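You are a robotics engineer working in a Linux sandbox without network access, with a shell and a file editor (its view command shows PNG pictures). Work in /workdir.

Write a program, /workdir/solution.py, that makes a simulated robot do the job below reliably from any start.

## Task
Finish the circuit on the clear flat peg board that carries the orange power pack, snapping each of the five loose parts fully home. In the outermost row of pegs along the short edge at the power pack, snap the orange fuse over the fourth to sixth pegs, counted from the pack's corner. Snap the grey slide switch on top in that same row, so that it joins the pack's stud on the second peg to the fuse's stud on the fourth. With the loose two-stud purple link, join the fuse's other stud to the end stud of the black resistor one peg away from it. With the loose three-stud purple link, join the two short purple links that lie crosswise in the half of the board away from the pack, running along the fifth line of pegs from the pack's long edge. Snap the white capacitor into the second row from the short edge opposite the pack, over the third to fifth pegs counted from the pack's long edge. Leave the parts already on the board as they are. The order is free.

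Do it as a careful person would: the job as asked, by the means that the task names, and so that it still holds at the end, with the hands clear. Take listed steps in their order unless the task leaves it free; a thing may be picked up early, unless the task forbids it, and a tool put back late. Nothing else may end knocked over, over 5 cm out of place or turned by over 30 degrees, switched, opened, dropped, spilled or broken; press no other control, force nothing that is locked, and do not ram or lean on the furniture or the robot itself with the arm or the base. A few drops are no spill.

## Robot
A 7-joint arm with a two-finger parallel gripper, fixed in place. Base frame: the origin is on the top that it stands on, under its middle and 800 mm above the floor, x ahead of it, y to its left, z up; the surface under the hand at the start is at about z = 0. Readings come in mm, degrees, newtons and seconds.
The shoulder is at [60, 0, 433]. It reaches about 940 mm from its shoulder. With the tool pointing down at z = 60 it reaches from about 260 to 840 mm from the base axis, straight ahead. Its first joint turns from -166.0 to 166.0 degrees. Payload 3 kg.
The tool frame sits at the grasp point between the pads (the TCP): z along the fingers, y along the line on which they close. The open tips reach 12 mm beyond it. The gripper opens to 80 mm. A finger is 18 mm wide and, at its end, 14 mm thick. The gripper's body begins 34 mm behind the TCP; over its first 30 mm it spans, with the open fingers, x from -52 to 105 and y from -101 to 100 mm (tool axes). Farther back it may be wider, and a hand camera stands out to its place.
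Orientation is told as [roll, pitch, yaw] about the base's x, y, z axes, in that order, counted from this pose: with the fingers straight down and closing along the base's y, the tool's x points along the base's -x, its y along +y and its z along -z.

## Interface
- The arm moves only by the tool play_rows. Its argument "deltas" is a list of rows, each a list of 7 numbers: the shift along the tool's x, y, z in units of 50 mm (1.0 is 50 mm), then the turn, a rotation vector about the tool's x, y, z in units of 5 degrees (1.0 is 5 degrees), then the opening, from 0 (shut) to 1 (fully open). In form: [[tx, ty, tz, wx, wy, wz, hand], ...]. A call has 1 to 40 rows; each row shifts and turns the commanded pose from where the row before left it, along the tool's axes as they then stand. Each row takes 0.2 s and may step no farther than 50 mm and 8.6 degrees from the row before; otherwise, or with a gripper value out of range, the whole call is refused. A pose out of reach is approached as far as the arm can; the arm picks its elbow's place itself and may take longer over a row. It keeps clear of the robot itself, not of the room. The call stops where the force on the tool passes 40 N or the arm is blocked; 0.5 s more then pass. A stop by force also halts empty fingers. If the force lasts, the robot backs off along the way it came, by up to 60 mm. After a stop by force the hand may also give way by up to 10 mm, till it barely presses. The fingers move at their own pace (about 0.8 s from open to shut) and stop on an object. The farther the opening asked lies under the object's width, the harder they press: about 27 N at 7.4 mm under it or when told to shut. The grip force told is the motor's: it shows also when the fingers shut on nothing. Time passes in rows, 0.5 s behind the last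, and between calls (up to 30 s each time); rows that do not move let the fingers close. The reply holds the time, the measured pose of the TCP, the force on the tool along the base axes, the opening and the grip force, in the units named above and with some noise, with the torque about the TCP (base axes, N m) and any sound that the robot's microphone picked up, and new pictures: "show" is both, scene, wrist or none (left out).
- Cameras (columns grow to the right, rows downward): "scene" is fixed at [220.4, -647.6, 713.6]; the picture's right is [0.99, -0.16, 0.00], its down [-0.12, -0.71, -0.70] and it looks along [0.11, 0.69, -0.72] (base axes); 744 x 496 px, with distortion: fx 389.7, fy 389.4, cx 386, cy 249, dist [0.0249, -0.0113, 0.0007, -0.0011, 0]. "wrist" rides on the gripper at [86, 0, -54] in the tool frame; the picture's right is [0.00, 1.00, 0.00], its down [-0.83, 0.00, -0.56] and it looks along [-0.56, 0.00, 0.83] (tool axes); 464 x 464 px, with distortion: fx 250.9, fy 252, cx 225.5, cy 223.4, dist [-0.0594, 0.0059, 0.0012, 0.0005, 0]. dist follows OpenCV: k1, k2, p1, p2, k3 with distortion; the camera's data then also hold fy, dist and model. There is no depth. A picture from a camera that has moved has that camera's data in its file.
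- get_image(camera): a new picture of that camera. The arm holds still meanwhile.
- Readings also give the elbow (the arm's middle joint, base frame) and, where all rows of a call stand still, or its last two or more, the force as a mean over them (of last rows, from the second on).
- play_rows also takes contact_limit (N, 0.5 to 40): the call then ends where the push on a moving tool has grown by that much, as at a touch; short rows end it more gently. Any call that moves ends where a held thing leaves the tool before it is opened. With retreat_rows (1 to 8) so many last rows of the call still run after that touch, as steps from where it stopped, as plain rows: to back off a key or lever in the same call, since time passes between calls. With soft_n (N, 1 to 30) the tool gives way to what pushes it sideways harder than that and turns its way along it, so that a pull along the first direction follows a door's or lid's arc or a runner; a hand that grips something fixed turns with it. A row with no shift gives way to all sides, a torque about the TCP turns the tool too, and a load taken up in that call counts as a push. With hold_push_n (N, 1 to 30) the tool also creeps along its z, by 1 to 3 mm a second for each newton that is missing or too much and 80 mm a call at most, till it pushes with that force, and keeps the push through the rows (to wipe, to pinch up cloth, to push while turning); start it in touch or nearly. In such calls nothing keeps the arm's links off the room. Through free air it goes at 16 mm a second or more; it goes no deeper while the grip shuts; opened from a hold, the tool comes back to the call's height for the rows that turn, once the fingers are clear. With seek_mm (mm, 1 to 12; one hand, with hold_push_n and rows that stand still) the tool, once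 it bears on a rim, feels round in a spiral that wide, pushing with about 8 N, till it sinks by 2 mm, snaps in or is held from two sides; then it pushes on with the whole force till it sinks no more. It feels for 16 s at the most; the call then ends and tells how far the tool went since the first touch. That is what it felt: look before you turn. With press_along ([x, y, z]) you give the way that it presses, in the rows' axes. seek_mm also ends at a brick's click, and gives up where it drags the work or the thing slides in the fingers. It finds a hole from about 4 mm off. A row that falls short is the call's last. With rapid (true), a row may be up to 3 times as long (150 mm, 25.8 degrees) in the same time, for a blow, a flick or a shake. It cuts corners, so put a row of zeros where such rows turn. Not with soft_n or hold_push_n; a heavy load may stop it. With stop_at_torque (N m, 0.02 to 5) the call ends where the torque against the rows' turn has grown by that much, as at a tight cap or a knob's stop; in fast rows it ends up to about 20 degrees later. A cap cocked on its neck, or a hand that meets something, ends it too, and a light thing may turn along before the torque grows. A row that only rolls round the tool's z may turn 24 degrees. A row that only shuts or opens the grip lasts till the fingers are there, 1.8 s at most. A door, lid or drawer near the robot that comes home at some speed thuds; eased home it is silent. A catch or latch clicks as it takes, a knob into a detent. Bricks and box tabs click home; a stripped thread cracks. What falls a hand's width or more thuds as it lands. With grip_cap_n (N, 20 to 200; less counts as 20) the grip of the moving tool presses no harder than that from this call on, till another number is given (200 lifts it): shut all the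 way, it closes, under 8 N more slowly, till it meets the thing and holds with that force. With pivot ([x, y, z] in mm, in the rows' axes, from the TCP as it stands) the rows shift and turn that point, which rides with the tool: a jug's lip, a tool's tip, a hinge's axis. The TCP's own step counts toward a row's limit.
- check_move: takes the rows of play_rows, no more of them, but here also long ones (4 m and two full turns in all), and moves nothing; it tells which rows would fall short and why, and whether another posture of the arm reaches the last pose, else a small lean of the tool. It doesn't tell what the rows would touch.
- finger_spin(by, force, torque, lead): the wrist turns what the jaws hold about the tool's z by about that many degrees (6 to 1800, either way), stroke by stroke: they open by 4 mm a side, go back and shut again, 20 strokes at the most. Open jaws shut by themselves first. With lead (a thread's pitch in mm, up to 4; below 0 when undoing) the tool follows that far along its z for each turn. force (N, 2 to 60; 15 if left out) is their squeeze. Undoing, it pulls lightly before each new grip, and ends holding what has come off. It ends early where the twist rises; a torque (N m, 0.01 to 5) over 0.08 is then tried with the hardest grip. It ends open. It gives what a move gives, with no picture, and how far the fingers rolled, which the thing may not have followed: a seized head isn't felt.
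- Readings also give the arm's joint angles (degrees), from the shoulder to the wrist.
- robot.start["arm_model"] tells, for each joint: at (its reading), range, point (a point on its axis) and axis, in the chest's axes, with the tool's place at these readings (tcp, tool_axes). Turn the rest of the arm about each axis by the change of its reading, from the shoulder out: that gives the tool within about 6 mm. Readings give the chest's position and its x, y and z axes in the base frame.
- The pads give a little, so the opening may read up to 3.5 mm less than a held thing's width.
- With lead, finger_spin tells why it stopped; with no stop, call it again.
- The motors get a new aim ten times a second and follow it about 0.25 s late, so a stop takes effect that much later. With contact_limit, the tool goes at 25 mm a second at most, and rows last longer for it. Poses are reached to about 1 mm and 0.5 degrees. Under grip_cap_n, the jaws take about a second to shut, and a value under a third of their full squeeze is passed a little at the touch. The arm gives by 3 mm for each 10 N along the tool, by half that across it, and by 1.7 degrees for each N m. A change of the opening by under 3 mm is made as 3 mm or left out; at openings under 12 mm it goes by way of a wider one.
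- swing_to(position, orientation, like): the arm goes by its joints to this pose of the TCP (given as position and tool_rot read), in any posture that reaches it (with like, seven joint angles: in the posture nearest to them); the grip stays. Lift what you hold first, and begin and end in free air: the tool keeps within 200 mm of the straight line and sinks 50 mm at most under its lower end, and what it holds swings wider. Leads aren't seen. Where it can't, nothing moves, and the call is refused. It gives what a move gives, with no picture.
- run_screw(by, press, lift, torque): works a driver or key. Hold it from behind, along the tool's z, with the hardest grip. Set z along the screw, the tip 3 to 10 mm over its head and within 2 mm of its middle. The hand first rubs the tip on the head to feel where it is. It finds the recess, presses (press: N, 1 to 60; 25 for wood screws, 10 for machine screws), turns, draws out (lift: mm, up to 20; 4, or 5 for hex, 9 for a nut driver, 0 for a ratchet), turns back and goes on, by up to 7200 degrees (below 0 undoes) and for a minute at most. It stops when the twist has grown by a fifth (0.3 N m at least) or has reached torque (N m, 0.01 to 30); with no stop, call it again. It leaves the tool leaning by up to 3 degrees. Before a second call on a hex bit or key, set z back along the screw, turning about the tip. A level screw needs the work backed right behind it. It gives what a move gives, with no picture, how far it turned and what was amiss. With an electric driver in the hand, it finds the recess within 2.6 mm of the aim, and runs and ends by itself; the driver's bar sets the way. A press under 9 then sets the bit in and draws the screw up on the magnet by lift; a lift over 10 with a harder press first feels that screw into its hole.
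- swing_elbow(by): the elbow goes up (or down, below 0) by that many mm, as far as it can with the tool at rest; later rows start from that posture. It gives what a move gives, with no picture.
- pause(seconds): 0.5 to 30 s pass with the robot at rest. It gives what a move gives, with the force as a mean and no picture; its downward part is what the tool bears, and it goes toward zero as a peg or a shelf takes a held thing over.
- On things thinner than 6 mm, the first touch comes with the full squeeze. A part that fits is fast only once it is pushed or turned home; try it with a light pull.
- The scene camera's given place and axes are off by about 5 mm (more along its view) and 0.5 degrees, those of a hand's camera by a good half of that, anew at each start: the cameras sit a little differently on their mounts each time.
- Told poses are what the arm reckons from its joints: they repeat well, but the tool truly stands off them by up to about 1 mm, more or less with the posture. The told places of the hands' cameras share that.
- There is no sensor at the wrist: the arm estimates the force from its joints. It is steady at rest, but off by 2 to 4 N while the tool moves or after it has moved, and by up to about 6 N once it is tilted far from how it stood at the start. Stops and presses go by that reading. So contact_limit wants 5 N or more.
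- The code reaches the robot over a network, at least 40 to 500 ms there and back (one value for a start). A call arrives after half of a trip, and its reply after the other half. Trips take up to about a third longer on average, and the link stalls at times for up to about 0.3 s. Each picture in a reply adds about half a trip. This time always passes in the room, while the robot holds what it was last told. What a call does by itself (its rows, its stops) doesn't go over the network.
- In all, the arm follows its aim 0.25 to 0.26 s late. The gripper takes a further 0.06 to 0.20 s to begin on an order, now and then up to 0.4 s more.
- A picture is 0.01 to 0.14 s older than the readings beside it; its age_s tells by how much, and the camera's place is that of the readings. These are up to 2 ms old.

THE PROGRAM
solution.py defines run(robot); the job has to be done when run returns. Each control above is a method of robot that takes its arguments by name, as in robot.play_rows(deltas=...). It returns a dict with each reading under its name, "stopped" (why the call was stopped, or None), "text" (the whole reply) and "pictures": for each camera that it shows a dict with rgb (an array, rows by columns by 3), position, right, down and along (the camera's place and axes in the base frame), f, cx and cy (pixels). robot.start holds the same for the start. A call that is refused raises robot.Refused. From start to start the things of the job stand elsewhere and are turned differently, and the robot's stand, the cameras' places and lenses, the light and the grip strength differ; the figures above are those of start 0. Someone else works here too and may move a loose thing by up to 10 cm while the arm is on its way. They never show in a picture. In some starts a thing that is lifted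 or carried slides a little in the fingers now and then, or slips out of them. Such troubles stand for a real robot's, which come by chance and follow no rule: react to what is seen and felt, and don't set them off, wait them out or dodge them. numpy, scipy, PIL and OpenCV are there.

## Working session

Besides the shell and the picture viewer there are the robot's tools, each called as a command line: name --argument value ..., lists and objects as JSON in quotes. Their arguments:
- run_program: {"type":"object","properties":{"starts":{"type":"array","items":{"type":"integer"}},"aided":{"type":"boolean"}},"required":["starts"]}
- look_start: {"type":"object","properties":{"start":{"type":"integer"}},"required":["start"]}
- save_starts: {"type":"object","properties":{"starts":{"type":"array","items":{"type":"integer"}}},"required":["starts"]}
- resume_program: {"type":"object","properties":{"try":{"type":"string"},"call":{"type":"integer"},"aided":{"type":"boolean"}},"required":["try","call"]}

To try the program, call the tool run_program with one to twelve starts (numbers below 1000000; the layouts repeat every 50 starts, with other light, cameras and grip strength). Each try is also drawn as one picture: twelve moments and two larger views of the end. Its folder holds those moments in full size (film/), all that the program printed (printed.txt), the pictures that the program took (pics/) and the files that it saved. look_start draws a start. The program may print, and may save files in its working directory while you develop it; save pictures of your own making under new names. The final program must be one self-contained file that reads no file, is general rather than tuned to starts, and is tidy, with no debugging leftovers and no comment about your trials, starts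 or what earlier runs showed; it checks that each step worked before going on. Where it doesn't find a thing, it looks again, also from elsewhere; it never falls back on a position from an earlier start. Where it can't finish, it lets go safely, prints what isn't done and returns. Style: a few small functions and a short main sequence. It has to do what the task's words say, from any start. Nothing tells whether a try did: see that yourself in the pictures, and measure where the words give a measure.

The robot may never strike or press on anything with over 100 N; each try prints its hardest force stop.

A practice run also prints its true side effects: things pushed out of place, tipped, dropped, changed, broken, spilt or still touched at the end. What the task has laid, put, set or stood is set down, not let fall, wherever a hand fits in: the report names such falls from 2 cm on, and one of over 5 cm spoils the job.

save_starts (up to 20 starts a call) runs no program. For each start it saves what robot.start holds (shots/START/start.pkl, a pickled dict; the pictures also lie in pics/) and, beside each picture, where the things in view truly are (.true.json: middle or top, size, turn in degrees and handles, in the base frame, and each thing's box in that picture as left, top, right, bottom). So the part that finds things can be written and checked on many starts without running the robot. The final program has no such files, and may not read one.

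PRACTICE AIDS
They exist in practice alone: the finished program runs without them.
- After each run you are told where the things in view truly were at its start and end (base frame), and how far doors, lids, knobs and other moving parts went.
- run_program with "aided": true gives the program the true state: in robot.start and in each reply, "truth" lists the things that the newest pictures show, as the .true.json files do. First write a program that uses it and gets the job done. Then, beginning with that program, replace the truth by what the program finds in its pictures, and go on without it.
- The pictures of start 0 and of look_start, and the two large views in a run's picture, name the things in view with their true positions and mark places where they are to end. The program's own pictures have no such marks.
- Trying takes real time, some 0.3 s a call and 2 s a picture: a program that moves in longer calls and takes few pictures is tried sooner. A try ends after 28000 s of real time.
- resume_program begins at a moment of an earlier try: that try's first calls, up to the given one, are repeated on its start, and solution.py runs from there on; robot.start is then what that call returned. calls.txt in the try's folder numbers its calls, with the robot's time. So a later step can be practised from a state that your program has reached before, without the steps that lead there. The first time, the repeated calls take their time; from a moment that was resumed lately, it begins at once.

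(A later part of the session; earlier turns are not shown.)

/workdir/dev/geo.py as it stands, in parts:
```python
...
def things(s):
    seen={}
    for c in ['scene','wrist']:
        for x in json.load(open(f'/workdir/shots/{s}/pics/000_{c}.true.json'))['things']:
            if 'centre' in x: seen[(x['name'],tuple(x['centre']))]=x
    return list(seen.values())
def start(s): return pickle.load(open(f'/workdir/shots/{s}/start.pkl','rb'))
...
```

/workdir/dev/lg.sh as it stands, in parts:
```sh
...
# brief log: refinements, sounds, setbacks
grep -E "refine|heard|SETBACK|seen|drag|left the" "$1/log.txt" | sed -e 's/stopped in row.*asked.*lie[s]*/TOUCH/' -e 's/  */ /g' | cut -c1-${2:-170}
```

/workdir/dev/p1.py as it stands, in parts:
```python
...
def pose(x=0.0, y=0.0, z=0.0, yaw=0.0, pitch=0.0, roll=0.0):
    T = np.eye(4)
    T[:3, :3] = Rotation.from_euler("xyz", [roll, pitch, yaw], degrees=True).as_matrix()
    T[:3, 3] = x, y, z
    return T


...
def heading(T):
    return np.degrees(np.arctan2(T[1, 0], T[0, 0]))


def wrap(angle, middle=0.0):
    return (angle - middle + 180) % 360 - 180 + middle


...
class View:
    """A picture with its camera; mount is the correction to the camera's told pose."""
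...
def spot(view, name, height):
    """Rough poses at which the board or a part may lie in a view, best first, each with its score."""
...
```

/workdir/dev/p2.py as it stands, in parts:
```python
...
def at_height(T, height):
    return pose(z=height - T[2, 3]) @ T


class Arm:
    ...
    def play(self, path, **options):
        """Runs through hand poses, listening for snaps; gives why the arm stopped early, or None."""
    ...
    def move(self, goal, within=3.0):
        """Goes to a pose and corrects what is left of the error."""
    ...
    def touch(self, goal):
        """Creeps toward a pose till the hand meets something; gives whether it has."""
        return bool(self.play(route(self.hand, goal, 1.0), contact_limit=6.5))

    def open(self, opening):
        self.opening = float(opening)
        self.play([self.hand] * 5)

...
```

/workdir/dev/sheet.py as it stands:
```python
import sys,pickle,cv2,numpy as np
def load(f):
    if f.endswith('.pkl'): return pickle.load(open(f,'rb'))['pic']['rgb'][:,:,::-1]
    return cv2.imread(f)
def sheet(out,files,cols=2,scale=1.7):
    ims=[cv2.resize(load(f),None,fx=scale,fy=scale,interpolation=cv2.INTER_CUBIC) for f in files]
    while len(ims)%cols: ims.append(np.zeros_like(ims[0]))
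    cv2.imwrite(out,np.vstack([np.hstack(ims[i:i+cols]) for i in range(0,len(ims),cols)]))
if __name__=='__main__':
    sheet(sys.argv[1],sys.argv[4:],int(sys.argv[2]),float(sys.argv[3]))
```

View /workdir/runs/013_start2/film.png

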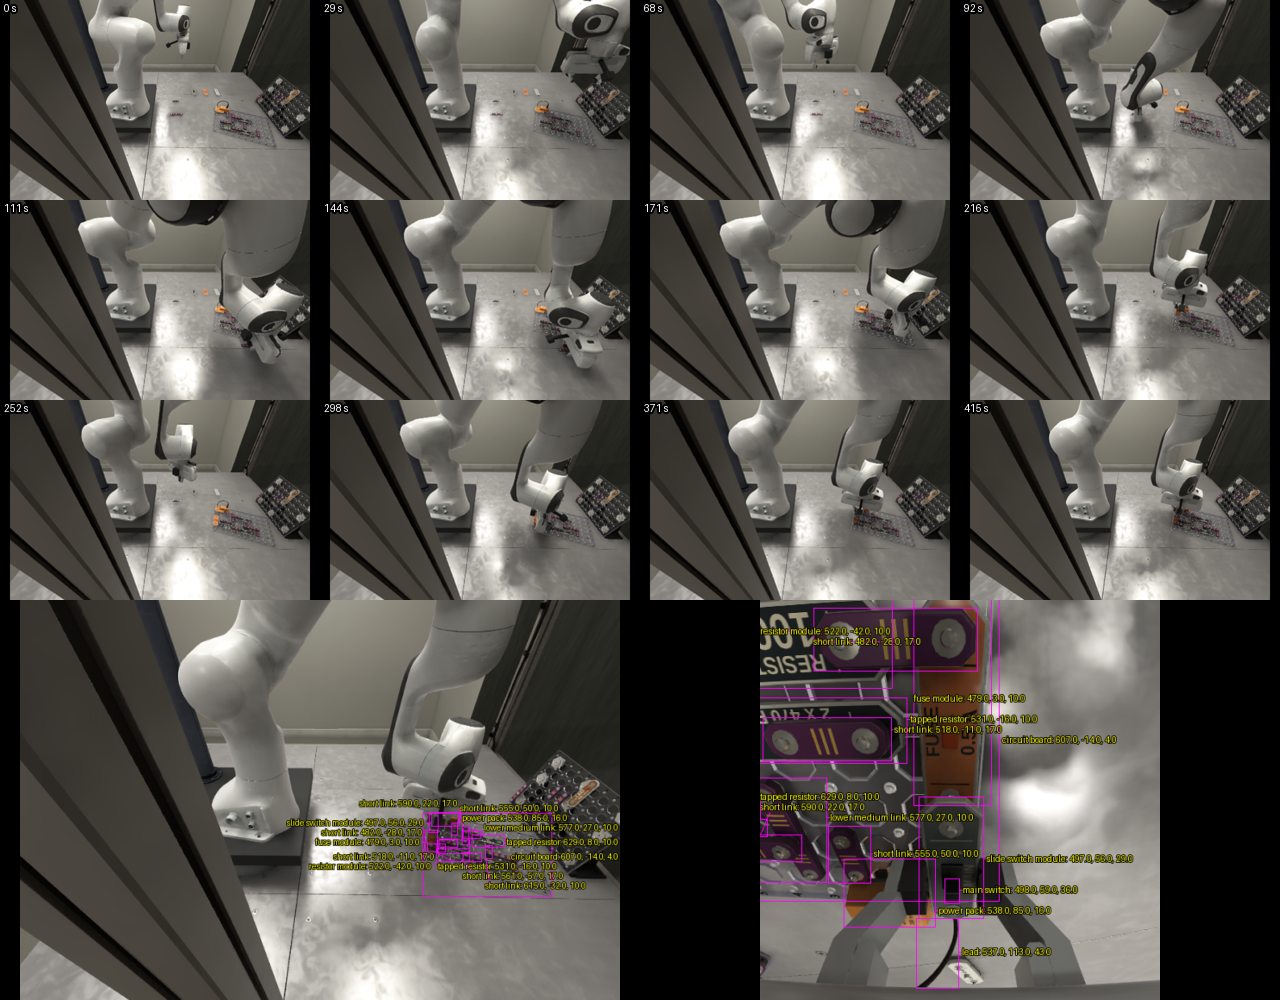

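```bash
cd /workdir && for r in runs/011_start13 runs/012_start2 runs/012_start4 runs/012_start14; do echo $r; grep -A2 "snap/miss/look" $r/log.txt | grep -E "refine" | grep -v board | cut -c1-170; done; sed -n 236,262p runs/012_start2/log.txt | cut -c1-200 | sed -e 's/stopped in row.*/TOUCH/'
```

```text
runs/011_start13
   refine three-stud link [480.28 611.34  13.31 122.99   0.04   0.  ] d [ 0.02 -0.49  0.01  0.22  0.04  0.  ] ['5/5'] 
   refine three-stud link [480.07 611.02  12.02 122.79  -0.03   0.  ] d [-0.04 -0.09  0.02  0.01 -0.03  0.  ] ['5/5'] 
   refine fuse [569.59 468.64   5.76  32.64   0.2   -0.  ] d [ 0.58 -0.05 -0.04  0.31  0.2  -0.  ] ['4/4'] 
   refine fuse [569.02 468.38   4.5   32.52   0.29   0.  ] d [ 0.17 -0.23  0.    0.28  0.29  0.  ] ['4/4'] 
   refine two-stud link [586.53 494.05  13.25 122.3   -0.16   0.  ] d [ 0.09 -0.41 -0.05  0.1  -0.16  0.  ] ['3/3'] 
   refine two-stud link [586.69 494.07  11.98 122.09  -0.11   0.  ] d [-0.15 -0.11 -0.02 -0.13 -0.11  0.  ] ['3/3'] 
   refine switch [522.74 437.48  13.24  32.2   -0.05   0.  ] d [ 0.29 -0.27 -0.06  0.05 -0.05  0.  ] ['4/4'] 
   refine switch [522.47 437.52  12.02  31.77   0.19   0.  ] d [-0.24 -0.09  0.02 -0.47  0.19 -0.  ] ['4/4'] 
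runs/012_start2
   refine three-stud link [636.6  -55.83  13.25 -19.93  -0.07   0.  ] d [ 0.1  -0.13 -0.05 -0.15 -0.07  0.  ] ['5/5'] 
   refine fuse [ 480.02    1.85    5.74 -110.62    0.08    0.  ] d [-0.13 -0.1  -0.06 -0.74  0.08  0.  ] ['4/4'] 
   refine two-stud link [481.86 -29.45  13.25 -20.1   -0.12   0.  ] d [ 0.3  -0.2  -0.05  0.03 -0.12  0.  ] ['3/3'] 
   refine switch [ 498.22   55.45   13.28 -110.16    0.16    0.  ] d [ 0.39  0.28 -0.02  0.17  0.16  0.  ] ['4/4'] 
runs/012_start4
   refine three-stud link [447.99 438.6   13.28 -83.11  -0.15   0.  ] d [-0.09  0.4  -0.02 -0.33 -0.15 -0.  ] ['5/5'] 
   refine fuse [ 427.01  605.75    5.75 -173.2     0.19    0.  ] d [ 0.6  -0.32 -0.05  0.08  0.19  0.  ] ['4/4'] 
   refine two-stud link [401.51 588.53  13.26 -82.9   -0.23  -0.  ] d [ 0.01 -0.39 -0.04  0.33 -0.23  0.  ] ['3/3'] 
   refine switch [ 483.22  612.41   13.33 -172.96    0.37    0.  ] d [ 0.3   0.15  0.03  0.23  0.37 -0.  ] ['4/4'] 
   refine capacitor [ 483.38  387.29    5.82 -174.45    0.19    0.  ] d [-0.21  0.08  0.02 -1.24  0.19  0.  ] ['4/4'] 
runs/012_start14
   refine fuse [ 718.11   84.5     5.76 -103.21    0.02    0.  ] d [ 0.18  0.31 -0.04 -0.09  0.02  0.  ] ['4/4'] 
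   refine two-stud link [723.94  54.76  13.26 -13.11  -0.15  -0.  ] d [ 0.03 -0.31 -0.04  0.35 -0.15  0.  ] ['3/3'] 
   refine switch [ 730.09  140.69   13.34 -103.47    0.34    0.  ] d [0.12 0.12 0.04 0.11 0.34 0.  ] ['2/4'] 
#185 fit/pick/look PIC wrist
   refine switch [399.81 268.89   0.35 -90.5    0.     0.  ] d [0.58 0.13 0.5  0.11 0.   0.  ] ['4/4'] 
#186 fit/pick/move t337.8 [399.4, 268.4, 16.6] [0.0, -0.2, 89.8] F [0.1, 0.4, 1.3] w 36.0 0.0 
#187 fit/pick/touch t340.0 [399.2, 268.6, 13.1] [0.0, -0.2, 89.7] F [1.0, 0.2, 0.5] w 36.0 0.0 TOUCH
#188 fit/pick/move t341.3 [400.2, 269.8, 14.8] [0.0, 0.3, 89.2] F [0.2, 0.4, -0.5] w 36.0 0.1 
#189 fit/pick/move t342.6 [399.2, 268.8, 16.1] [0.0, -0.2, 89.2] F [0.4, 0.7, -0.6] w 36.0 0.2 
#190 fit/pick/move t343.9 [400.3, 268.5, 16.1] [0.0, -0.2, 89.8] F [0.6, 0.5, 0.2] w 36.0 0.0 
#191 fit/pick/move t345.1 [400.4, 268.8, 15.1] [0.0, 0.3, 89.8] F [1.5, -0.4, 0.3] w 36.0 0.0 
#192 fit/pick/open t347.2 [399.4, 268.6, 15.0] [0.0, 0.3, 89.8] F [1.7, -0.7, 0.3] w 21.1 43.0  mean force: [1.77, -0.67, 0.31]
#193 carry/travel/rise/move t348.9 [399.6, 268.7, 90.2] [0.0, 0.3, 89.7] F [1.2, 0.7, -0.8] w 21.1 43.2 
#194 place/carry/travel/move t351.6 [496.9, 54.3, 89.7] [-0.1, 0.0, 69.6] F [0.0, 1.7, -0.8] w 21.1 43.0 
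#195 place/carry/travel/move t353.0 [497.8, 54.9, 49.9] [-0.1, -0.1, 70.2] F [0.6, 0.1, 0.8] w 21.1 42.9 
#196 fit/place/look PIC wrist
   refine board [ 606.45  -14.88    0.   -110.06    0.      0.  ] d [-0.36  0.27  0.    0.06  0.    0.  ] ['13/13'] 
   refine switch [ 497.17   54.67   35.9  -109.55    0.51    0.1 ] d [ 0.45 -0.54  0.    0.24  0.41 -0.  ] ['3/4'] 
#197 fit/place/move t355.2 [498.2, 54.5, 33.2] [0.0, 0.3, 69.7] F [0.5, -0.1, 0.0] w 21.1 43.0 
#198 fit/place/look PIC wrist
   refine board [ 606.61  -14.67    0.   -110.01    0.      0.  ] d [-0.25  0.07  0.    0.05  0.    0.  ] ['6/6'] 
   refine switch [ 497.83   54.28   19.12 -110.17   -0.34   -0.  ] d [-0.19  0.27 -0.08 -0.12 -0.45 -0.  ] ['3/4'] 
#199 fit/place/move t357.3 [497.9, 55.8, 30.0] [0.0, 0.3, 69.6] F [-0.1, 0.3, 0.8] w 21.1 42.8 
#200 fit/place/move t358.6 [498.0, 54.8, 30.1] [0.2, -0.2, 69.7] F [-0.4, 1.0, 0.7] w 21.1 43.0 
#201 fit/place/touch t360.5 [498.1, 54.9, 28.7] [0.1, -0.2, 70.1] F [-0.4, 1.4, 1.9] w 21.1 43.0 TOUCH
#202 fit/place/open t362.6 [498.1, 54.9, 28.7] [0.1, -0.2, 70.1] F [0.3, 0.9, 0.5] w 26.2 0.1  mean force: [0.33, 1.01, 0.64]
#203 fit/place/move t363.9 [497.8, 54.2, 53.4] [0.1, -0.2, 70.1] F [1.2, 0.8, -0.9] w 26.2 0.1 
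#204 fit/snap/miss/look PIC wrist
   refine board [ 606.52  -14.11    0.   -110.32    0.      0.  ] d [-0.5  -0.28  0.   -0.31  0.    0.  ] ['12/14'] 
   refine switch [ 498.22   55.45   13.28 -110.16    0.16    0.  ] d [ 0.39  0.28 -0.02  0.17  0.16  0.  ] ['4/4'] 
```

```bash
cd /workdir && cat > dev/x1.py <<'EOF'

def run(robot):
    arm = Arm(robot); arm.opening = 13
    G = pose(483.4, 612.6, 0, 6.8)
    arm.move(at_height(G, 45)); arm.open(30)
    arm.move(at_height(G, 26.5), 0.6); arm.open(0)
    for i in range(10):
        arm.play([pose(z=1.5) @ arm.hand] * 2)
        print(arm.reply["position"], arm.reply["force"], arm.reply["gripper_width"], re.findall("heard.*", arm.reply["text"]))
EOF
cat dev/p1.py dev/p2.py dev/x1.py dev/dbg.py > solution.py
```

```text
(no output)
```

resume_program --try "runs/012_start4" --call 257 --aided true

```text
start 4: the program ran to its end; ended at 418 s after 17 calls; force stops 1, the hardest at 40 N; side effects: work board was pushed out of place; main switch is still touched; picture: runs/014_start4/film.png
truly, at the start (base frame, mm): circuit board middle [544.0, 656.0, 4.0], turned -171.0 degrees; slide switch module middle [130.0, 450.0, 5.0], turned 0.0 degrees; fuse module middle [130.0, 530.0, 5.0], turned 0.0 degrees; short link middle [230.0, 320.0, 5.0], turned 0.0 degrees; capacitor module middle [130.0, 610.0, 6.0], turned 0.0 degrees
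truly, at the end (base frame, mm): circuit board middle [471.0, 484.0, 4.0], turned -173.0 degrees; main switch middle [487.0, 612.0, 39.0], slid to 0.0 (shut 0.0, open 6.0); slide switch module middle [484.0, 612.0, 32.0], turned -173.0 degrees; fuse module middle [429.0, 606.0, 10.0], turned -173.0 degrees; power pack middle [529.0, 590.0, 16.0], turned -173.0 degrees; short link middle [505.0, 558.0, 10.0], turned -173.0 degrees; lead middle [553.0, 604.0, 43.0]; short link middle [434.0, 564.0, 17.0], turned -173.0 degrees; tapped resistor middle [435.0, 550.0, 10.0], turned -173.0 degrees; short link middle [403.0, 588.0, 17.0], turned 7.0 degrees; lower medium link middle [494.0, 529.0, 10.0], turned -173.0 degrees; short link middle [496.0, 515.0, 17.0], turned -173.0 degrees; resistor module middle [408.0, 547.0, 10.0], turned -173.0 degrees; tapped resistor middle [501.0, 473.0, 10.0], turned -173.0 degrees; short link middle [438.0, 409.0, 10.0], turned -173.0 degrees; capacitor module middle [130.0, 610.0, 6.0], turned 0.0 degrees
truly, parts that move: main switch slides from 0 (shut) to 6 (open) mm: 0 at the start, 0 to 0 on the way, 0 at the end
[483.2, 611.7, 26.8] [-1.3, 0.3, -3.3] 21.1 []
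[483.1, 612.0, 29.7] [-0.4, 0.6, -0.8] 21.1 ['heard: pop']
[483.1, 611.9, 30.9] [-0.1, 0.6, -1.3] 21.1 []
[483.3, 612.0, 33.1] [0.2, 1.2, -1.6] 21.1 []
[483.3, 612.1, 34.1] [0.0, 0.7, -1.3] 21.1 []
[483.6, 612.1, 36.2] [-1.4, 0.8, -2.0] 21.1 []
[483.4, 612.2, 37.3] [-1.8, 1.4, -1.4] 21.1 []
[483.1, 612.2, 39.0] [-2.3, 1.7, -2.8] 21.1 []
[483.3, 612.1, 40.0] [-1.5, 1.9, -2.3] 21.1 []
[483.2, 611.8, 41.4] [-1.1, 1.5, -2.5] 21.1 []
```

```bash
cd /workdir && cat > dev/x1.py <<'EOF'

def run(robot):
    arm = Arm(robot); arm.opening = 13
    G = pose(498.3, 55.6, 0, 69.7)
    def show(tag): print(tag, arm.reply["position"], arm.reply["force"], arm.reply["moment"], re.findall("heard.*", arm.reply["text"]))
    for at in (0, 18, -18):
        arm.move(at_height(G @ pose(at), 45))
        arm.open(13 if at == 0 else 0)
        arm.move(at_height(G @ pose(at), 36), 0.8)
        arm.touch(at_height(G @ pose(at), 28)); show(f"touch {at}")
        for i in range(7):
            arm.play([pose(z=-1.5) @ arm.hand] * 2)
            if i % 2 == 0 or "heard" in arm.reply["text"]: show("  ")
        arm.move(at_height(G @ pose(at), 45)); show("up")
EOF
cat dev/p1.py dev/p2.py dev/x1.py dev/dbg.py > solution.py
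```

```text
(no output)
```

resume_program --try "runs/012_start2" --call 220 --aided true

```text
start 2: the program ran to its end; ended at 444 s after 39 calls; force stops 0; side effects: none; picture: runs/015_start2/film.png
truly, at the start (base frame, mm): circuit board middle [608.0, -16.0, 4.0], turned -109.0 degrees; main switch middle [400.0, 273.0, 12.0], slid to 0.0 (shut 0.0, open 6.0); slide switch module middle [400.0, 270.0, 5.0], turned -90.0 degrees; fuse module middle [480.0, 270.0, 5.0], turned -90.0 degrees; short link middle [270.0, 170.0, 5.0], turned -90.0 degrees; capacitor module middle [560.0, 270.0, 6.0], turned -90.0 degrees; lead middle [537.0, 110.0, 43.0]; upper medium link middle [270.0, 50.0, 5.0], turned -90.0 degrees
truly, at the end (base frame, mm): circuit board middle [607.0, -13.0, 4.0], turned -110.0 degrees; slide switch module middle [498.0, 56.0, 17.0], turned -110.0 degrees; fuse module middle [479.0, 4.0, 10.0], turned -111.0 degrees; short link middle [518.0, -11.0, 17.0], turned -110.0 degrees; short link middle [483.0, -27.0, 17.0], turned -110.0 degrees; short link middle [556.0, 50.0, 10.0], turned -110.0 degrees; tapped resistor middle [532.0, -16.0, 10.0], turned -110.0 degrees; power pack middle [538.0, 86.0, 16.0], turned -110.0 degrees; jack plug middle [562.0, 89.0, 35.0], turned -110.0 degrees; lead middle [537.0, 114.0, 43.0]; lower medium link middle [577.0, 27.0, 10.0], turned -110.0 degrees; resistor module middle [522.0, -42.0, 10.0], turned -110.0 degrees; short link middle [590.0, 23.0, 17.0], turned -110.0 degrees; short link middle [561.0, -56.0, 17.0], turned -110.0 degrees; tapped resistor middle [630.0, 8.0, 10.0], turned -110.0 degrees; short link middle [615.0, -31.0, 10.0], turned -110.0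 degrees
truly, parts that move: main switch slides from 0 (shut) to 6 (open) mm: 0 at the start, 0 to 0 on the way, 0 at the end
touch 0 [498.3, 55.7, 32.0] [0.1, 0.2, 0.1] [-0.18, -0.09, 0.11] []
   [498.4, 55.7, 31.9] [-0.2, 0.2, 2.8] [-0.19, -0.03, 0.08] []
   [498.5, 55.7, 31.9] [-3.1, 0.1, 11.6] [-0.28, -0.01, 0.09] []
   [498.5, 55.7, 31.9] [-4.8, -0.1, 17.1] [-0.27, 0.04, 0.08] ['heard: snap']
   [498.6, 55.7, 31.8] [-5.6, -0.3, 20.0] [-0.29, 0.04, 0.09] []
   [498.8, 55.5, 31.9] [-8.1, -0.6, 28.1] [-0.29, 0.07, 0.08] []
up [498.3, 55.3, 44.2] [1.3, 0.6, -1.5] [-0.23, 0.09, -0.11] []
touch 18 [504.7, 72.4, 32.3] [0.1, -0.1, 1.1] [-0.09, -0.14, 0.09] []
   [504.7, 72.4, 32.2] [-0.7, -0.3, 3.8] [-0.1, -0.1, 0.1] []
   [504.8, 72.4, 32.2] [-3.2, -0.8, 12.0] [-0.18, -0.05, 0.09] []
   [504.9, 72.5, 32.1] [-3.2, -1.4, 19.5] [-0.19, -0.03, 0.06] []
   [505.1, 72.6, 32.1] [-5.7, -1.9, 27.7] [-0.24, 0.01, 0.05] []
up [504.7, 72.4, 45.6] [-0.1, -0.2, -0.3] [-0.11, -0.16, 0.04] []
touch -18 [491.8, 38.4, 35.1] [0.1, -0.2, 1.5] [0.01, -0.04, 0.04] []
   [491.7, 38.4, 34.8] [-0.8, 0.3, 5.8] [-0.1, 0.01, 0.04] []
   [491.8, 38.4, 34.6] [-2.5, -0.1, 11.9] [-0.12, 0.03, 0.03] []
   [492.0, 38.4, 34.4] [-4.7, 0.0, 20.3] [-0.22, 0.09, 0.01] []
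   [492.2, 38.4, 34.2] [-7.1, 0.1, 28.9] [-0.29, 0.15, 0.0] []
up [491.8, 39.0, 45.0] [1.0, 0.8, -0.8] [-0.17, -0.09, -0.11] []
```

```bash
cd /workdir && sed -n 24,62p runs/012_start7/log.txt | cut -c1-230 | sed -e 's/stopped in row.*asked.*lie/TOUCH/'; echo; grep -n "left the" runs/*/log.txt | cut -c1-220
```

```text
   seen two-stud link [(1.25, [254.0, 99.0, 0.0, 0.0])]
#20 look_from/travel/rise/move t58.6 [349.2, -79.3, 250.3] [0.0, -0.3, -105.2] F [-1.3, 0.2, -1.0] w 80.1 0.1 
#21 search/look_from/travel/move t60.8 [331.0, 128.6, 250.4] [0.2, -0.2, -64.4] F [-1.2, -0.6, 1.4] w 80.1 0.1 
#22 search/look_from/look PIC wrist
   seen three-stud link [(1.56, [270.0, 99.0, 0.0, 0.0])]
   seen two-stud link [(1.58, [269.0, 219.0, 0.0, 0.0]), (1.45, [256.0, 99.0, 0.0, 0.0]), (1.36, [284.0, 100.0, 0.0, 0.0])]
#23 search/look_from/travel/move t68.0 [331.0, 128.9, 250.1] [0.3, 0.1, 25.4] F [-1.5, 0.3, -0.5] w 80.1 0.0 
#24 search/look_from/look PIC wrist
   seen fuse [(1.54, [478.0, 321.0, 0.0, 90.0])]
   seen switch [(1.38, [398.0, 321.0, 0.0, 90.0])]
#25 search/look_from/travel/move t73.9 [330.7, 128.9, 250.1] [-0.3, -0.1, 115.4] F [-1.4, -0.9, 0.6] w 80.1 0.1 
#26 search/look_from/look PIC wrist
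   seen capacitor [(1.57, [556.0, 320.0, 0.0, 90.0])]
#27 locate/look_from/travel/move t78.9 [331.6, 128.7, 150.6] [0.1, -0.3, -154.3] F [-2.6, -0.7, 1.3] w 80.1 0.0 
#28 fit/locate/look_from/look PIC wrist
   seen three-stud link [(1.49, [270.0, 100.0, 0.0, 0.0])]
   seen two-stud link [(1.4, [256.0, 100.0, 0.0, 0.0]), (1.34, [284.0, 100.0, 0.0, 0.0])]
#29 fit/facing/reaches check_move every row is in reach
#30 fit/pick/travel/move t81.4 [269.2, 99.4, 109.2] [0.1, 0.1, 180.0] F [-2.2, -0.7, 0.4] w 27.5 0.0 
#31 fit/pick/travel/move t82.6 [270.1, 100.8, 60.2] [0.1, 0.1, -180.0] F [-0.5, 0.2, -0.3] w 27.5 0.1 
#32 fit/pick/look PIC wrist
   refine three-stud link [269.93 100.5    0.09   0.55   0.     0.  ] d [0.02 0.48 0.09 0.55 0.   0.  ] ['5/5'] 
#33 fit/pick/travel/move t83.8 [269.6, 100.1, 26.1] [-0.4, -0.1, -179.6] F [-1.3, -0.4, 1.5] w 27.5 0.1 
#34 fit/pick/look PIC wrist
   refine three-stud link [270.04  99.97   0.37   0.61   0.     0.  ] d [ 0.1  -0.54  0.28  0.06  0.    0.  ] ['5/5'] 
#35 fit/pick/move t85.0 [270.5, 100.7, 17.7] [0.1, 0.0, -179.6] F [-1.3, -0.3, 0.6] w 27.5 0.1 
#36 fit/pick/move t86.2 [269.8, 99.4, 17.6] [0.1, 0.0, -179.1] F [-1.1, 0.3, 0.6] w 27.5 0.1 
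#37 fit/pick/move t87.3 [270.7, 100.5, 16.7] [0.2, -0.3, -179.4] F [-1.5, 0.5, 0.5] w 27.5 0.0 
#38 fit/pick/move t88.3 [270.6, 100.4, 16.7] [0.2, -0.3, -179.4] F [-1.6, 0.5, 0.4] w 27.5 0.1 
#39 fit/pick/touch t90.1 [269.6, 100.2, 14.5] [0.2, -0.3, -179.4] F [-1.6, 0.1, 0.6] w 27.5 0.1  out of reach, approached as far as the arm can: row 6 (row 6: joint 6 at its end (1 is at the shoulder); short by 3.0 mm and 0.0 degr
#40 fit/pick/move t91.1 [269.4, 100.5, 16.4] [0.2, -0.3, -179.4] F [-1.7, 0.5, 0.1] w 27.5 0.1 
#41 fit/pick/move t92.2 [270.7, 99.4, 18.8] [0.2, -0.3, -179.4] F [-2.9, 0.3, -0.7] w 27.5 0.0 
#42 fit/pick/move t93.0 [270.7, 99.4, 18.8] [0.2, -0.3, -179.4] F [-2.9, 0.4, -0.8] w 27.5 0.1  out of reach, approached as far as the arm can: row 1 (row 1: joint 6 at its end (1 is at the shoulder); short by 3.0 mm and 1.0 degre
#43 fit/pick/move t94.2 [269.4, 100.2, 18.8] [-0.3, -0.4, -179.4] F [-2.0, 0.0, -1.0] w 27.5 0.1 
#44 fit/pick/open t96.3 [269.5, 100.2, 18.8] [-0.3, -0.4, -179.4] F [-2.0, -0.2, -1.1] w 12.1 36.0  mean force: [-1.93, -0.04, -1.0]
#45 carry/travel/rise/move t97.2 [269.3, 100.1, 20.1] [-0.4, -0.3, -179.4] F [-1.8, -0.2, -0.1] w 1.7 36.0 stopped in row 2: the force on the tool passed its limit at 40 N (the readings are from after the st stops so far: 1, the h
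!! SETBACK stopped in row 2: the force on the tool passed its limit at 40 N (the readings are from after the stop); the commanded pose is now the measured one
#46 recover/rise/move t99.3 [269.4, 100.0, 109.5] [-0.4, -0.3, -179.4] F [-1.6, -0.9, 1.2] w 1.5 35.6  stops so far: 1, the hardest at 40 N
#47 look_from/travel/rise/move t100.3 [270.4, 101.0, 137.3] [-0.1, -0.5, -179.4] F [-0.8, -1.6, 0.1] w 1.5 35.6  out of reach, approached as far as the arm can: row 2 (row 2: joint 4, 7 at its end (1 is at the shoulder); short by 

runs/007_start13/log.txt:121:#101 place/travel/move t203.6 [245.8, 546.8, 89.2] [-0.2, -0.1, -168.7] F [-1.0, -1.4, -2.1] w 0.0 22.9 stopped in row 5: the held thing left the tool; the commanded pose is now the measured 
runs/007_start13/log.txt:122:!! SETBACK the arm was stopped (stopped in row 5: the held thing left the tool; the commanded pose is now the measured one)
runs/007_start13/log.txt:138:<run_path>.Setback: the arm was stopped (stopped in row 5: the held thing left the tool; the commanded pose is now the measured one)
runs/012_start2/log.txt:223:#175 carry/travel/rise/move t322.9 [400.0, 269.3, 90.4] [0.0, -0.1, 89.3] F [0.2, 0.9, -0.9] w 0.0 33.6 stopped in row 4: the held thing left the tool; the commanded pose is now the measured o
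runs/012_start2/log.txt:224:!! SETBACK stopped in row 4: the held thing left the tool; the commanded pose is now the measured one
```

```bash
cd /workdir && sed -n 26,75p runs/012_start2/log.txt | grep -v "PIC" | cut -c1-170 | sed -e 's/stopped in row.*asked.*lie/TOUCH/'
```

```text
#21 look_from/travel/rise/move t62.7 [606.3, -12.1, 249.7] [0.0, 0.1, -91.1] F [1.2, 1.1, 0.0] w 80.1 0.1 
#22 search/look_from/travel/move t67.9 [294.3, 189.0, 249.2] [0.0, -0.3, -51.2] F [1.5, -0.4, -0.9] w 80.1 0.0 
   seen three-stud link [(1.54, [270.0, 51.0, 0.0, 0.0])]
   seen capacitor [(1.54, [560.0, 269.0, 0.0, 90.0])]
   seen two-stud link [(1.38, [256.0, 51.0, 0.0, 0.0]), (1.38, [284.0, 51.0, 0.0, 0.0])]
#24 locate/look_from/travel/move t79.4 [351.7, 70.8, 149.3] [0.0, -0.2, -166.4] F [0.5, 1.5, 0.7] w 80.1 0.0 
   seen three-stud link [(1.57, [271.0, 50.0, 0.0, 0.0])]
   seen two-stud link [(1.47, [257.0, 50.0, 0.0, 0.0]), (1.39, [285.0, 50.0, 0.0, 0.0]), (1.38, [271.0, 169.0, 0.0, 0.0])]
#26 fit/facing/reaches check_move every row is in reach
#27 fit/pick/travel/move t84.0 [270.2, 49.4, 110.0] [-0.3, 0.3, -179.9] F [1.6, 0.3, 1.4] w 26.5 0.1 
#28 fit/pick/travel/move t85.5 [270.7, 50.6, 59.6] [0.2, -0.3, 179.8] F [0.9, 0.6, 0.9] w 26.5 0.1 
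   refine three-stud link [269.76  49.92  -0.3   -0.1    0.     0.  ] d [-0.79 -0.39 -0.3  -0.1   0.    0.  ] ['5/5'] 
#30 fit/pick/travel/move t87.4 [269.1, 50.5, 25.8] [-0.3, 0.2, 179.9] F [1.4, 0.5, -0.5] w 26.5 0.0 
   refine three-stud link [269.84  49.81  -0.38  -0.12   0.     0.  ] d [ 0.08 -0.11 -0.08 -0.01  0.    0.  ] ['5/5'] 
#32 fit/pick/move t89.3 [270.2, 49.4, 17.3] [0.3, -0.2, 179.9] F [0.9, -0.8, 0.6] w 26.5 0.0 
#33 fit/pick/touch t92.0 [270.1, 49.4, 12.8] [0.1, -0.2, 179.8] F [0.9, 0.6, 1.3] w 26.5 0.1 stopped in row 9: the force on the tool changed by as much as was asked; the 
#34 fit/pick/move t93.2 [269.9, 49.4, 15.0] [0.1, 0.3, 179.9] F [1.1, 0.5, -0.1] w 26.5 0.0 
#35 fit/pick/open t95.5 [269.9, 49.4, 15.0] [0.1, 0.3, 179.8] F [1.2, 0.5, -0.1] w 11.9 43.0  mean force: [1.18, 0.5, -0.15]
#36 carry/travel/rise/move t97.0 [270.6, 49.9, 50.0] [0.1, 0.3, 179.9] F [0.1, 0.4, -1.6] w 11.9 42.8 
#37 place/carry/travel/move t100.5 [637.9, -56.8, 50.2] [0.1, -0.2, 160.6] F [-0.1, 0.5, 0.2] w 11.9 43.3 
   refine board [ 608.31  -16.21    0.   -109.66    0.      0.  ] d [-0.26  0.12  0.   -0.13  0.    0.  ] ['7/7'] 
   refine three-stud link [638.55 -56.89  34.52 -19.45  -0.1   -0.1 ] d [ 0.7   0.16 -1.38 -0.05 -0.3  -0.  ] ['5/5'] 
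#39 fit/place/move t102.6 [637.9, -56.4, 34.6] [-0.4, -0.3, 160.2] F [0.2, 0.2, 0.1] w 11.9 42.9 
   refine board [ 608.23  -16.24    0.   -109.68    0.      0.  ] d [ 0.06 -0.06  0.   -0.01  0.    0.  ] ['1/1'] 
#41 look_from/travel/rise/move t105.7 [637.2, -55.6, 270.3] [-0.3, -0.4, 160.1] F [0.3, -0.2, 0.1] w 11.9 43.2 
#42 find_board/look_from/travel/move t107.4 [608.6, -16.9, 269.3] [0.0, 0.0, 178.2] F [1.6, 0.5, 0.3] w 11.9 43.0 
   refine board [ 607.77  -16.63    0.   -109.47    0.      0.  ] d [-0.09  1.12  0.    0.53  0.    0.  ] ['32/32'] 
!! SETBACK the board has moved
#44 lay_aside/carry/travel/move t111.5 [569.9, -167.5, 50.0] [0.0, 0.0, 178.7] F [1.3, 0.5, 0.7] w 11.9 42.9 
#45 recover/lay_aside/move t112.8 [568.9, -166.1, 28.7] [0.0, 0.1, 178.2] F [0.7, 1.3, 0.5] w 11.9 43.2 
#46 recover/lay_aside/touch t116.8 [569.0, -166.8, 16.5] [0.0, 0.1, 178.2] F [0.8, -0.2, 0.4] w 11.9 43.2 stopped in row 16: the force on the tool changed by as much as w
#47 recover/lay_aside/open t118.9 [569.1, -166.8, 16.4] [0.0, 0.1, 178.2] F [1.1, -0.3, -0.4] w 23.0 0.0  mean force: [1.07, -0.25, -0.27]
#48 recover/rise/move t120.7 [568.5, -166.4, 110.4] [0.0, 0.1, 178.2] F [0.1, 0.2, -1.1] w 23.0 0.1 
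#49 look_from/travel/rise/move t122.1 [568.5, -166.4, 149.5] [0.0, 0.1, 178.2] F [1.1, 0.7, -0.9] w 23.0 0.1 
#50 locate/look_from/travel/move t129.0 [568.5, -166.0, 149.6] [-0.4, -0.1, -18.2] F [0.4, 0.3, 0.0] w 23.0 0.0 
   seen three-stud link [(1.62, [569.0, -167.0, 0.0, -3.0])]
   seen two-stud link [(1.45, [555.0, -167.0, 0.0, -3.0]), (1.44, [583.0, -168.0, 0.0, -3.0])]
#52 fit/facing/reaches check_move every row is in reach
#53 fit/pick/travel/move t132.4 [569.5, -167.2, 110.1] [0.0, -0.3, -3.0] F [0.8, 0.6, 1.2] w 26.9 0.1 
#54 fit/pick/travel/move t133.8 [568.7, -167.4, 59.9] [0.0, 0.2, -3.1] F [0.5, 0.2, 0.8] w 26.9 0.0 
   refine three-stud link [ 568.99 -167.13    0.    178.01    0.      0.  ] d [-0.07 -0.23  0.    1.01  0.    0.  ] ['5/5'] 
```

```bash
cd /workdir && python3 - <<'EOF'
import pickle,glob,numpy as np
np.set_printoptions(suppress=True,precision=1,linewidth=150)
for r,ns in (('012_start7',(4,18,22,24,26,28,32,34)),('012_start2',(4,18,23,25,29,31))):
    for n in ns:
        try: d=pickle.load(open(f'runs/{r}/v{n:03d}.pkl','rb'))['read']
        except: continue
        print(r,n,d['position'],d['tool_rot'],d['joint angles'],d['elbow'])
s=pickle.load(open('shots/7/start.pkl','rb'))
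print(s['arm_model'])
print(s['text'][:1500])
EOF
```

```text
012_start7 22 [331.0, 128.6, 250.4] [0.2, -0.2, -64.4] [150.6, 45.7, -109.1, 168.9, 61.7, 49.8, 48.7] [-82.0, 170.1, 672.9]
012_start7 24 [331.0, 128.9, 250.1] [0.3, 0.1, 25.4] [149.6, 46.3, -108.5, 168.6, 62.4, 51.0, -41.9] [-81.9, 174.0, 669.9]
012_start7 26 [330.7, 128.9, 250.1] [-0.3, -0.1, 115.4] [150.6, 45.5, -109.1, 169.0, 62.1, 49.8, -131.4] [-81.1, 168.8, 674.1]
012_start7 28 [331.6, 128.7, 150.6] [0.1, -0.3, -154.3] [60.7, 7.9, -24.0, 169.2, 39.4, 5.0, -208.1] [146.8, 87.1, 736.0]
012_start7 32 [270.1, 100.8, 60.2] [0.1, 0.1, -180.0] [-2.2, 41.3, 32.3, 169.2, 41.0, -32.7, -193.1] [322.9, 34.1, 624.1]
012_start7 34 [269.6, 100.1, 26.1] [-0.4, -0.1, -179.6] [16.0, 44.9, 9.9, 167.7, 12.2, -32.9, -167.7] [326.1, 91.0, 599.0]
012_start2 4 [607.8, -9.1, 270.3] [-0.2, 0.2, -90.9] [28.0, 15.2, -29.0, 127.0, 11.6, 40.4, 81.7] [213.9, 36.1, 719.2]
012_start2 18 [606.7, -11.3, 130.3] [-0.3, 0.1, -1.3] [32.7, 37.1, -30.6, 123.7, 38.6, 29.0, -26.2] [291.1, 98.0, 642.0]
012_start2 23 [294.3, 189.0, 249.2] [0.0, -0.3, -51.2] [26.6, -22.1, 16.3, 173.5, 12.3, 28.3, 82.1] [8.9, -0.0, 756.0]
012_start2 25 [351.7, 70.8, 149.3] [0.0, -0.2, -166.4] [9.1, 6.5, 2.4, 171.5, -6.8, 2.1, -175.2] [175.9, 22.1, 737.9]
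012_start2 29 [270.7, 50.6, 59.6] [0.2, -0.3, 179.8] [-33.6, 34.5, 22.4, 158.3, -128.9, 16.5, -64.5] [279.1, -108.0, 650.1]
012_start2 31 [269.1, 50.5, 25.8] [-0.3, 0.2, 179.9] [-35.3, 43.1, 22.4, 154.5, -135.5, 21.3, -60.9] [300.1, -131.1, 610.9]
{'at': [67.54, 1.97, 0.87, 143.24, -0.06, 34.88, 68.4], 'range': [[-164.0, 164.0], [-99.0, 99.0], [-164.0, 164.0], [6.0, 174.0], [-164.0, 164.0], [-33.0, 179.0], [-209.0, 119.0]], 'point': [[60.0, 0.0, 0.0], [60.0, 0.0, 0.0], [64.2, 10.1, 315.8], [94.5, 86.7, 313.0], [199.9, 353.5, 44.7], [199.9, 353.5, 44.7], [232.2, 435.2, -62.4]], 'axis': [[0.0, 0.0, 1.0], [-0.9241, 0.3821, 0.0], [0.0132, 0.0318, 0.9994], [-0.9298, 0.368, 0.0005], [0.2096, 0.5307, -0.8212], [-0.9301, 0.3672, -0.0001], [-0.0005, -0.0015, -1.0]], 'slides': [False, False, False, False, False, False, False], 'tcp': [232.1, 435.0, -162.4], 'tool_axes': [[-1.0, -0.001, 0.0005], [-0.001, 1.0, -0.0015], [-0.0005, -0.0015, -1.0]]}
t: 0.0
position: [232.0, 435.0, 270.3]
tool_rot: [-0.1, 0.0, 0.1]
force: [0.0, 0.0, 0.0]
moment: [0.0, 0.0, 0.0]
gripper_width: 80.1
grip_force: 0.1
joint angles: [67.5, 2.0, 0.9, 143.2, -0.1, 34.9, 68.4]
elbow: [95.1, 86.9, 746.0]
chest position: [0.2, 0.1, 433.0]
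chest axes: [[1.0, 0.0, 0.0], [0.0, 1.0, 0.0], [0.0, 0.0, 1.0]]
```

```bash
cd /workdir && python3 dev/sheet.py tmp/a.png 4 0.5 $(for s in 0 1 2 3 4 5 6 7 8 9 10 11 12 14 17 18; do echo shots/$s/pics/000_scene.png; done) && python3 - <<'EOF'
import numpy as np
# planar posture of the arm: joint 4 and joint 6 for distance, height and inward lean
def ik(r,z,lean):
    a=np.radians(lean)
    wx=r+207*np.sin(a)-88*np.cos(a); wz=z+207*np.cos(a)+88*np.sin(a)-433
    L1,L2=np.hypot(316,82.5),np.hypot(384,82.5); d=np.hypot(wx,wz)
    if d>L1+L2: return None
    inner=np.degrees(np.arccos((L1*L1+L2*L2-d*d)/(2*L1*L2)))
    o1,o2=np.degrees(np.arctan2(82.5,316)),np.degrees(np.arctan2(82.5,384))
    j4=180-inner+o1+o2
    j2=np.degrees(np.arctan2(wx,wz))-np.degrees(np.arccos((L1*L1+d*d-L2*L2)/(2*L1*d)))-o1
    return round(j4),round(180+lean-j2-j4)
print(ik(467,270,0))
for lean in (0,15,25):
    print('lean',lean)
    for z in (15,60,110,150,250): print(z,[(r,ik(r,z,lean)) for r in (190,220,250,280,300,320,345,380)])
EOF
```

```text
(143, 35)
lean 0
15 [(190, (170, -42)), (220, (168, -36)), (250, (165, -30)), (280, (161, -25)), (300, (159, -21)), (320, (156, -18)), (345, (153, -14)), (380, (147, -9))]
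60 [(190, (177, -37)), (220, (174, -30)), (250, (171, -24)), (280, (167, -19)), (300, (164, -16)), (320, (161, -13)), (345, (157, -9)), (380, (152, -4))]
110 [(190, (184, -25)), (220, (180, -19)), (250, (176, -14)), (280, (172, -10)), (300, (169, -7)), (320, (166, -4)), (345, (162, -1)), (380, (156, 3))]
150 [(190, (189, -9)), (220, (185, -6)), (250, (180, -3)), (280, (175, 0)), (300, (172, 2)), (320, (168, 4)), (345, (164, 6)), (380, (158, 9))]
250 [(190, (194, 46)), (220, (188, 37)), (250, (183, 32)), (280, (177, 29)), (300, (174, 28)), (320, (170, 28)), (345, (166, 27)), (380, (160, 28))]
lean 15
15 [(190, (167, -14)), (220, (164, -8)), (250, (160, -3)), (280, (156, 1)), (300, (153, 4)), (320, (150, 7)), (345, (146, 10)), (380, (140, 15))]
60 [(190, (173, -7)), (220, (169, -2)), (250, (165, 3)), (280, (160, 7)), (300, (157, 10)), (320, (154, 12)), (345, (150, 15)), (380, (144, 20))]
110 [(190, (178, 5)), (220, (174, 9)), (250, (169, 12)), (280, (164, 15)), (300, (161, 18)), (320, (158, 20)), (345, (153, 22)), (380, (147, 26))]
150 [(190, (182, 17)), (220, (177, 19)), (250, (172, 21)), (280, (166, 23)), (300, (163, 25)), (320, (159, 27)), (345, (155, 29)), (380, (149, 31))]
250 [(190, (183, 52)), (220, (177, 49)), (250, (172, 47)), (280, (167, 46)), (300, (164, 46)), (320, (160, 46)), (345, (156, 47)), (380, (149, 48))]
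lean 25
15 [(190, (163, 3)), (220, (159, 8)), (250, (155, 13)), (280, (150, 17)), (300, (147, 20)), (320, (144, 22)), (345, (140, 26)), (380, (133, 30))]
60 [(190, (168, 10)), (220, (164, 14)), (250, (159, 19)), (280, (154, 22)), (300, (151, 25)), (320, (148, 27)), (345, (143, 30)), (380, (137, 34))]
110 [(190, (173, 20)), (220, (168, 24)), (250, (163, 27)), (280, (158, 30)), (300, (154, 32)), (320, (151, 34)), (345, (146, 36)), (380, (140, 40))]
150 [(190, (175, 30)), (220, (170, 32)), (250, (165, 35)), (280, (160, 37)), (300, (156, 38)), (320, (153, 40)), (345, (148, 42)), (380, (141, 45))]
250 [(190, (176, 59)), (220, (171, 57)), (250, (165, 56)), (280, (160, 56)), (300, (157, 57)), (320, (153, 57)), (345, (148, 58)), (380, (142, 60))]
```

View /workdir/tmp/a.png

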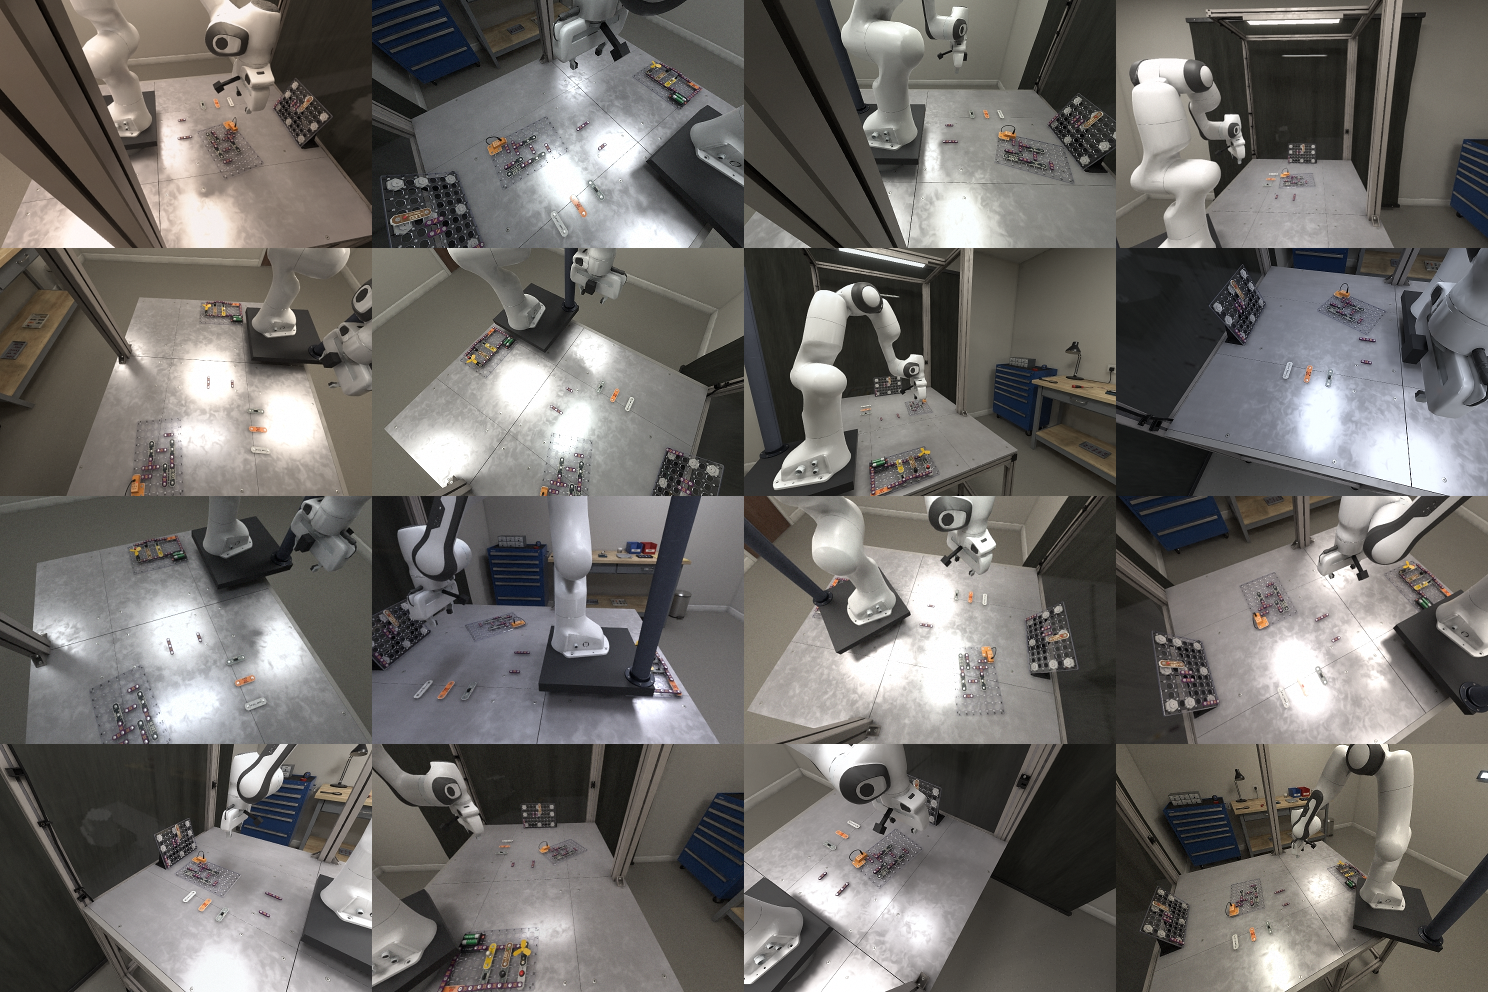

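save_starts --starts '[50,51,52,53,54,55,56,57,58,59,60,61,62,63,64,65,66,67,68,69]'

```text
shots/50: start.pkl, pics/000_scene.true.json, pics/000_wrist.true.json
shots/51: start.pkl, pics/000_scene.true.json, pics/000_wrist.true.json
shots/52: start.pkl, pics/000_scene.true.json, pics/000_wrist.true.json
shots/53: start.pkl, pics/000_scene.true.json, pics/000_wrist.true.json
shots/54: start.pkl, pics/000_scene.true.json, pics/000_wrist.true.json
shots/55: start.pkl, pics/000_scene.true.json, pics/000_wrist.true.json
shots/56: start.pkl, pics/000_scene.true.json, pics/000_wrist.true.json
shots/57: start.pkl, pics/000_scene.true.json, pics/000_wrist.true.json
shots/58: start.pkl, pics/000_scene.true.json, pics/000_wrist.true.json
shots/59: start.pkl, pics/000_scene.true.json, pics/000_wrist.true.json
shots/60: start.pkl, pics/000_scene.true.json, pics/000_wrist.true.json
shots/61: start.pkl, pics/000_scene.true.json, pics/000_wrist.true.json
shots/62: start.pkl, pics/000_scene.true.json, pics/000_wrist.true.json
shots/63: start.pkl, pics/000_scene.true.json, pics/000_wrist.true.json
shots/64: start.pkl, pics/000_scene.true.json, pics/000_wrist.true.json
shots/65: start.pkl, pics/000_scene.true.json, pics/000_wrist.true.json
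shots/66: start.pkl, pics/000_scene.true.json, pics/000_wrist.true.json
shots/67: start.pkl, pics/000_scene.true.json, pics/000_wrist.true.json
shots/68: start.pkl, pics/000_scene.true.json, pics/000_wrist.true.json
shots/69: start.pkl, pics/000_scene.true.json, pics/000_wrist.true.json
```

```bash
cd /workdir && cat > dev/load.py <<'EOF'
import sys, os
sys.path.insert(0, '/workdir/dev')
exec("".join(open(f'/workdir/dev/p{i}.py').read() for i in (1, 2, 3)))
import geo, pickle
np.set_printoptions(suppress=True, linewidth=170, precision=2)
def P(T): return np.array([*T[:3, 3], *Rotation.from_matrix(T[:3, :3]).as_euler("xyz", degrees=True)[::-1]]).round(2)
def true_board(s):
    b = [x for x in geo.things(s) if x['name'] == 'circuit board'][0]
    return pose(*b['centre'][:2], 0, b['yaw'])
EOF
cat > tmp/t1.py <<'EOF'
exec(open('/workdir/dev/load.py').read())
for s in [*range(20), *range(50, 70)]:
    try: B = true_board(s)
    except Exception: B = true_board(s % 50)
    st = geo.start(s)
    hits = spot(View(st['pictures']['scene'], on_hand=False), 'board', 12)
    print(s, [(round(float(a), 2), int(norm(T[:2, 3] - B[:2, 3])), int(wrap(heading(T) - heading(B)))) for a, T in hits[:3]], int(norm(np.array(st['position'][:2]) - B[:2, 3])))
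EOF
time python3 tmp/t1.py
```

```text
0 [(0.59, 13, 0)] 33
1 [(0.68, 5, 0)] 278
2 [(0.58, 6, -1)] 550
3 [] 422
4 [(0.67, 5, 1)] 633
5 [(0.58, 6, 2)] 687
6 [] 335
7 [(0.59, 7, 0)] 525
8 [(0.45, 0, 1)] 711
9 [] 332
10 [(0.66, 7, 2)] 396
11 [(0.65, 7, 0)] 322
12 [(0.56, 2, -1)] 107
13 [(0.64, 6, 2)] 360
14 [(0.55, 8, 3)] 467
15 [(0.61, 8, 0)] 493
16 [(0.62, 18, -1)] 145
17 [(0.57, 7, -1)] 115
18 [(0.55, 8, -3)] 391
19 [(0.55, 6, -2)] 405
50 [(0.52, 22, 0)] 126
51 [(0.64, 6, 0)] 497
52 [(0.56, 12, -1)] 149
53 [(0.52, 4, -2)] 580
54 [] 720
55 [] 371
56 [] 480
57 [(0.53, 6, 0)] 245
58 [] 567
59 [] 435
60 [(0.64, 5, -3)] 68
61 [(0.68, 2, 0)] 579
62 [(0.6, 9, -1)] 174
63 [(0.61, 7, 2)] 501
64 [(0.52, 12, 3)] 604
65 [(0.53, 2, 0)] 274
66 [(0.64, 2, -1)] 110
67 [(0.6, 3, -1)] 97
68 [(0.55, 16, 2)] 311
69 [(0.6, 5, -2)] 46
real	1m6.571s
user	1m6.282s
sys	0m0.435s
```

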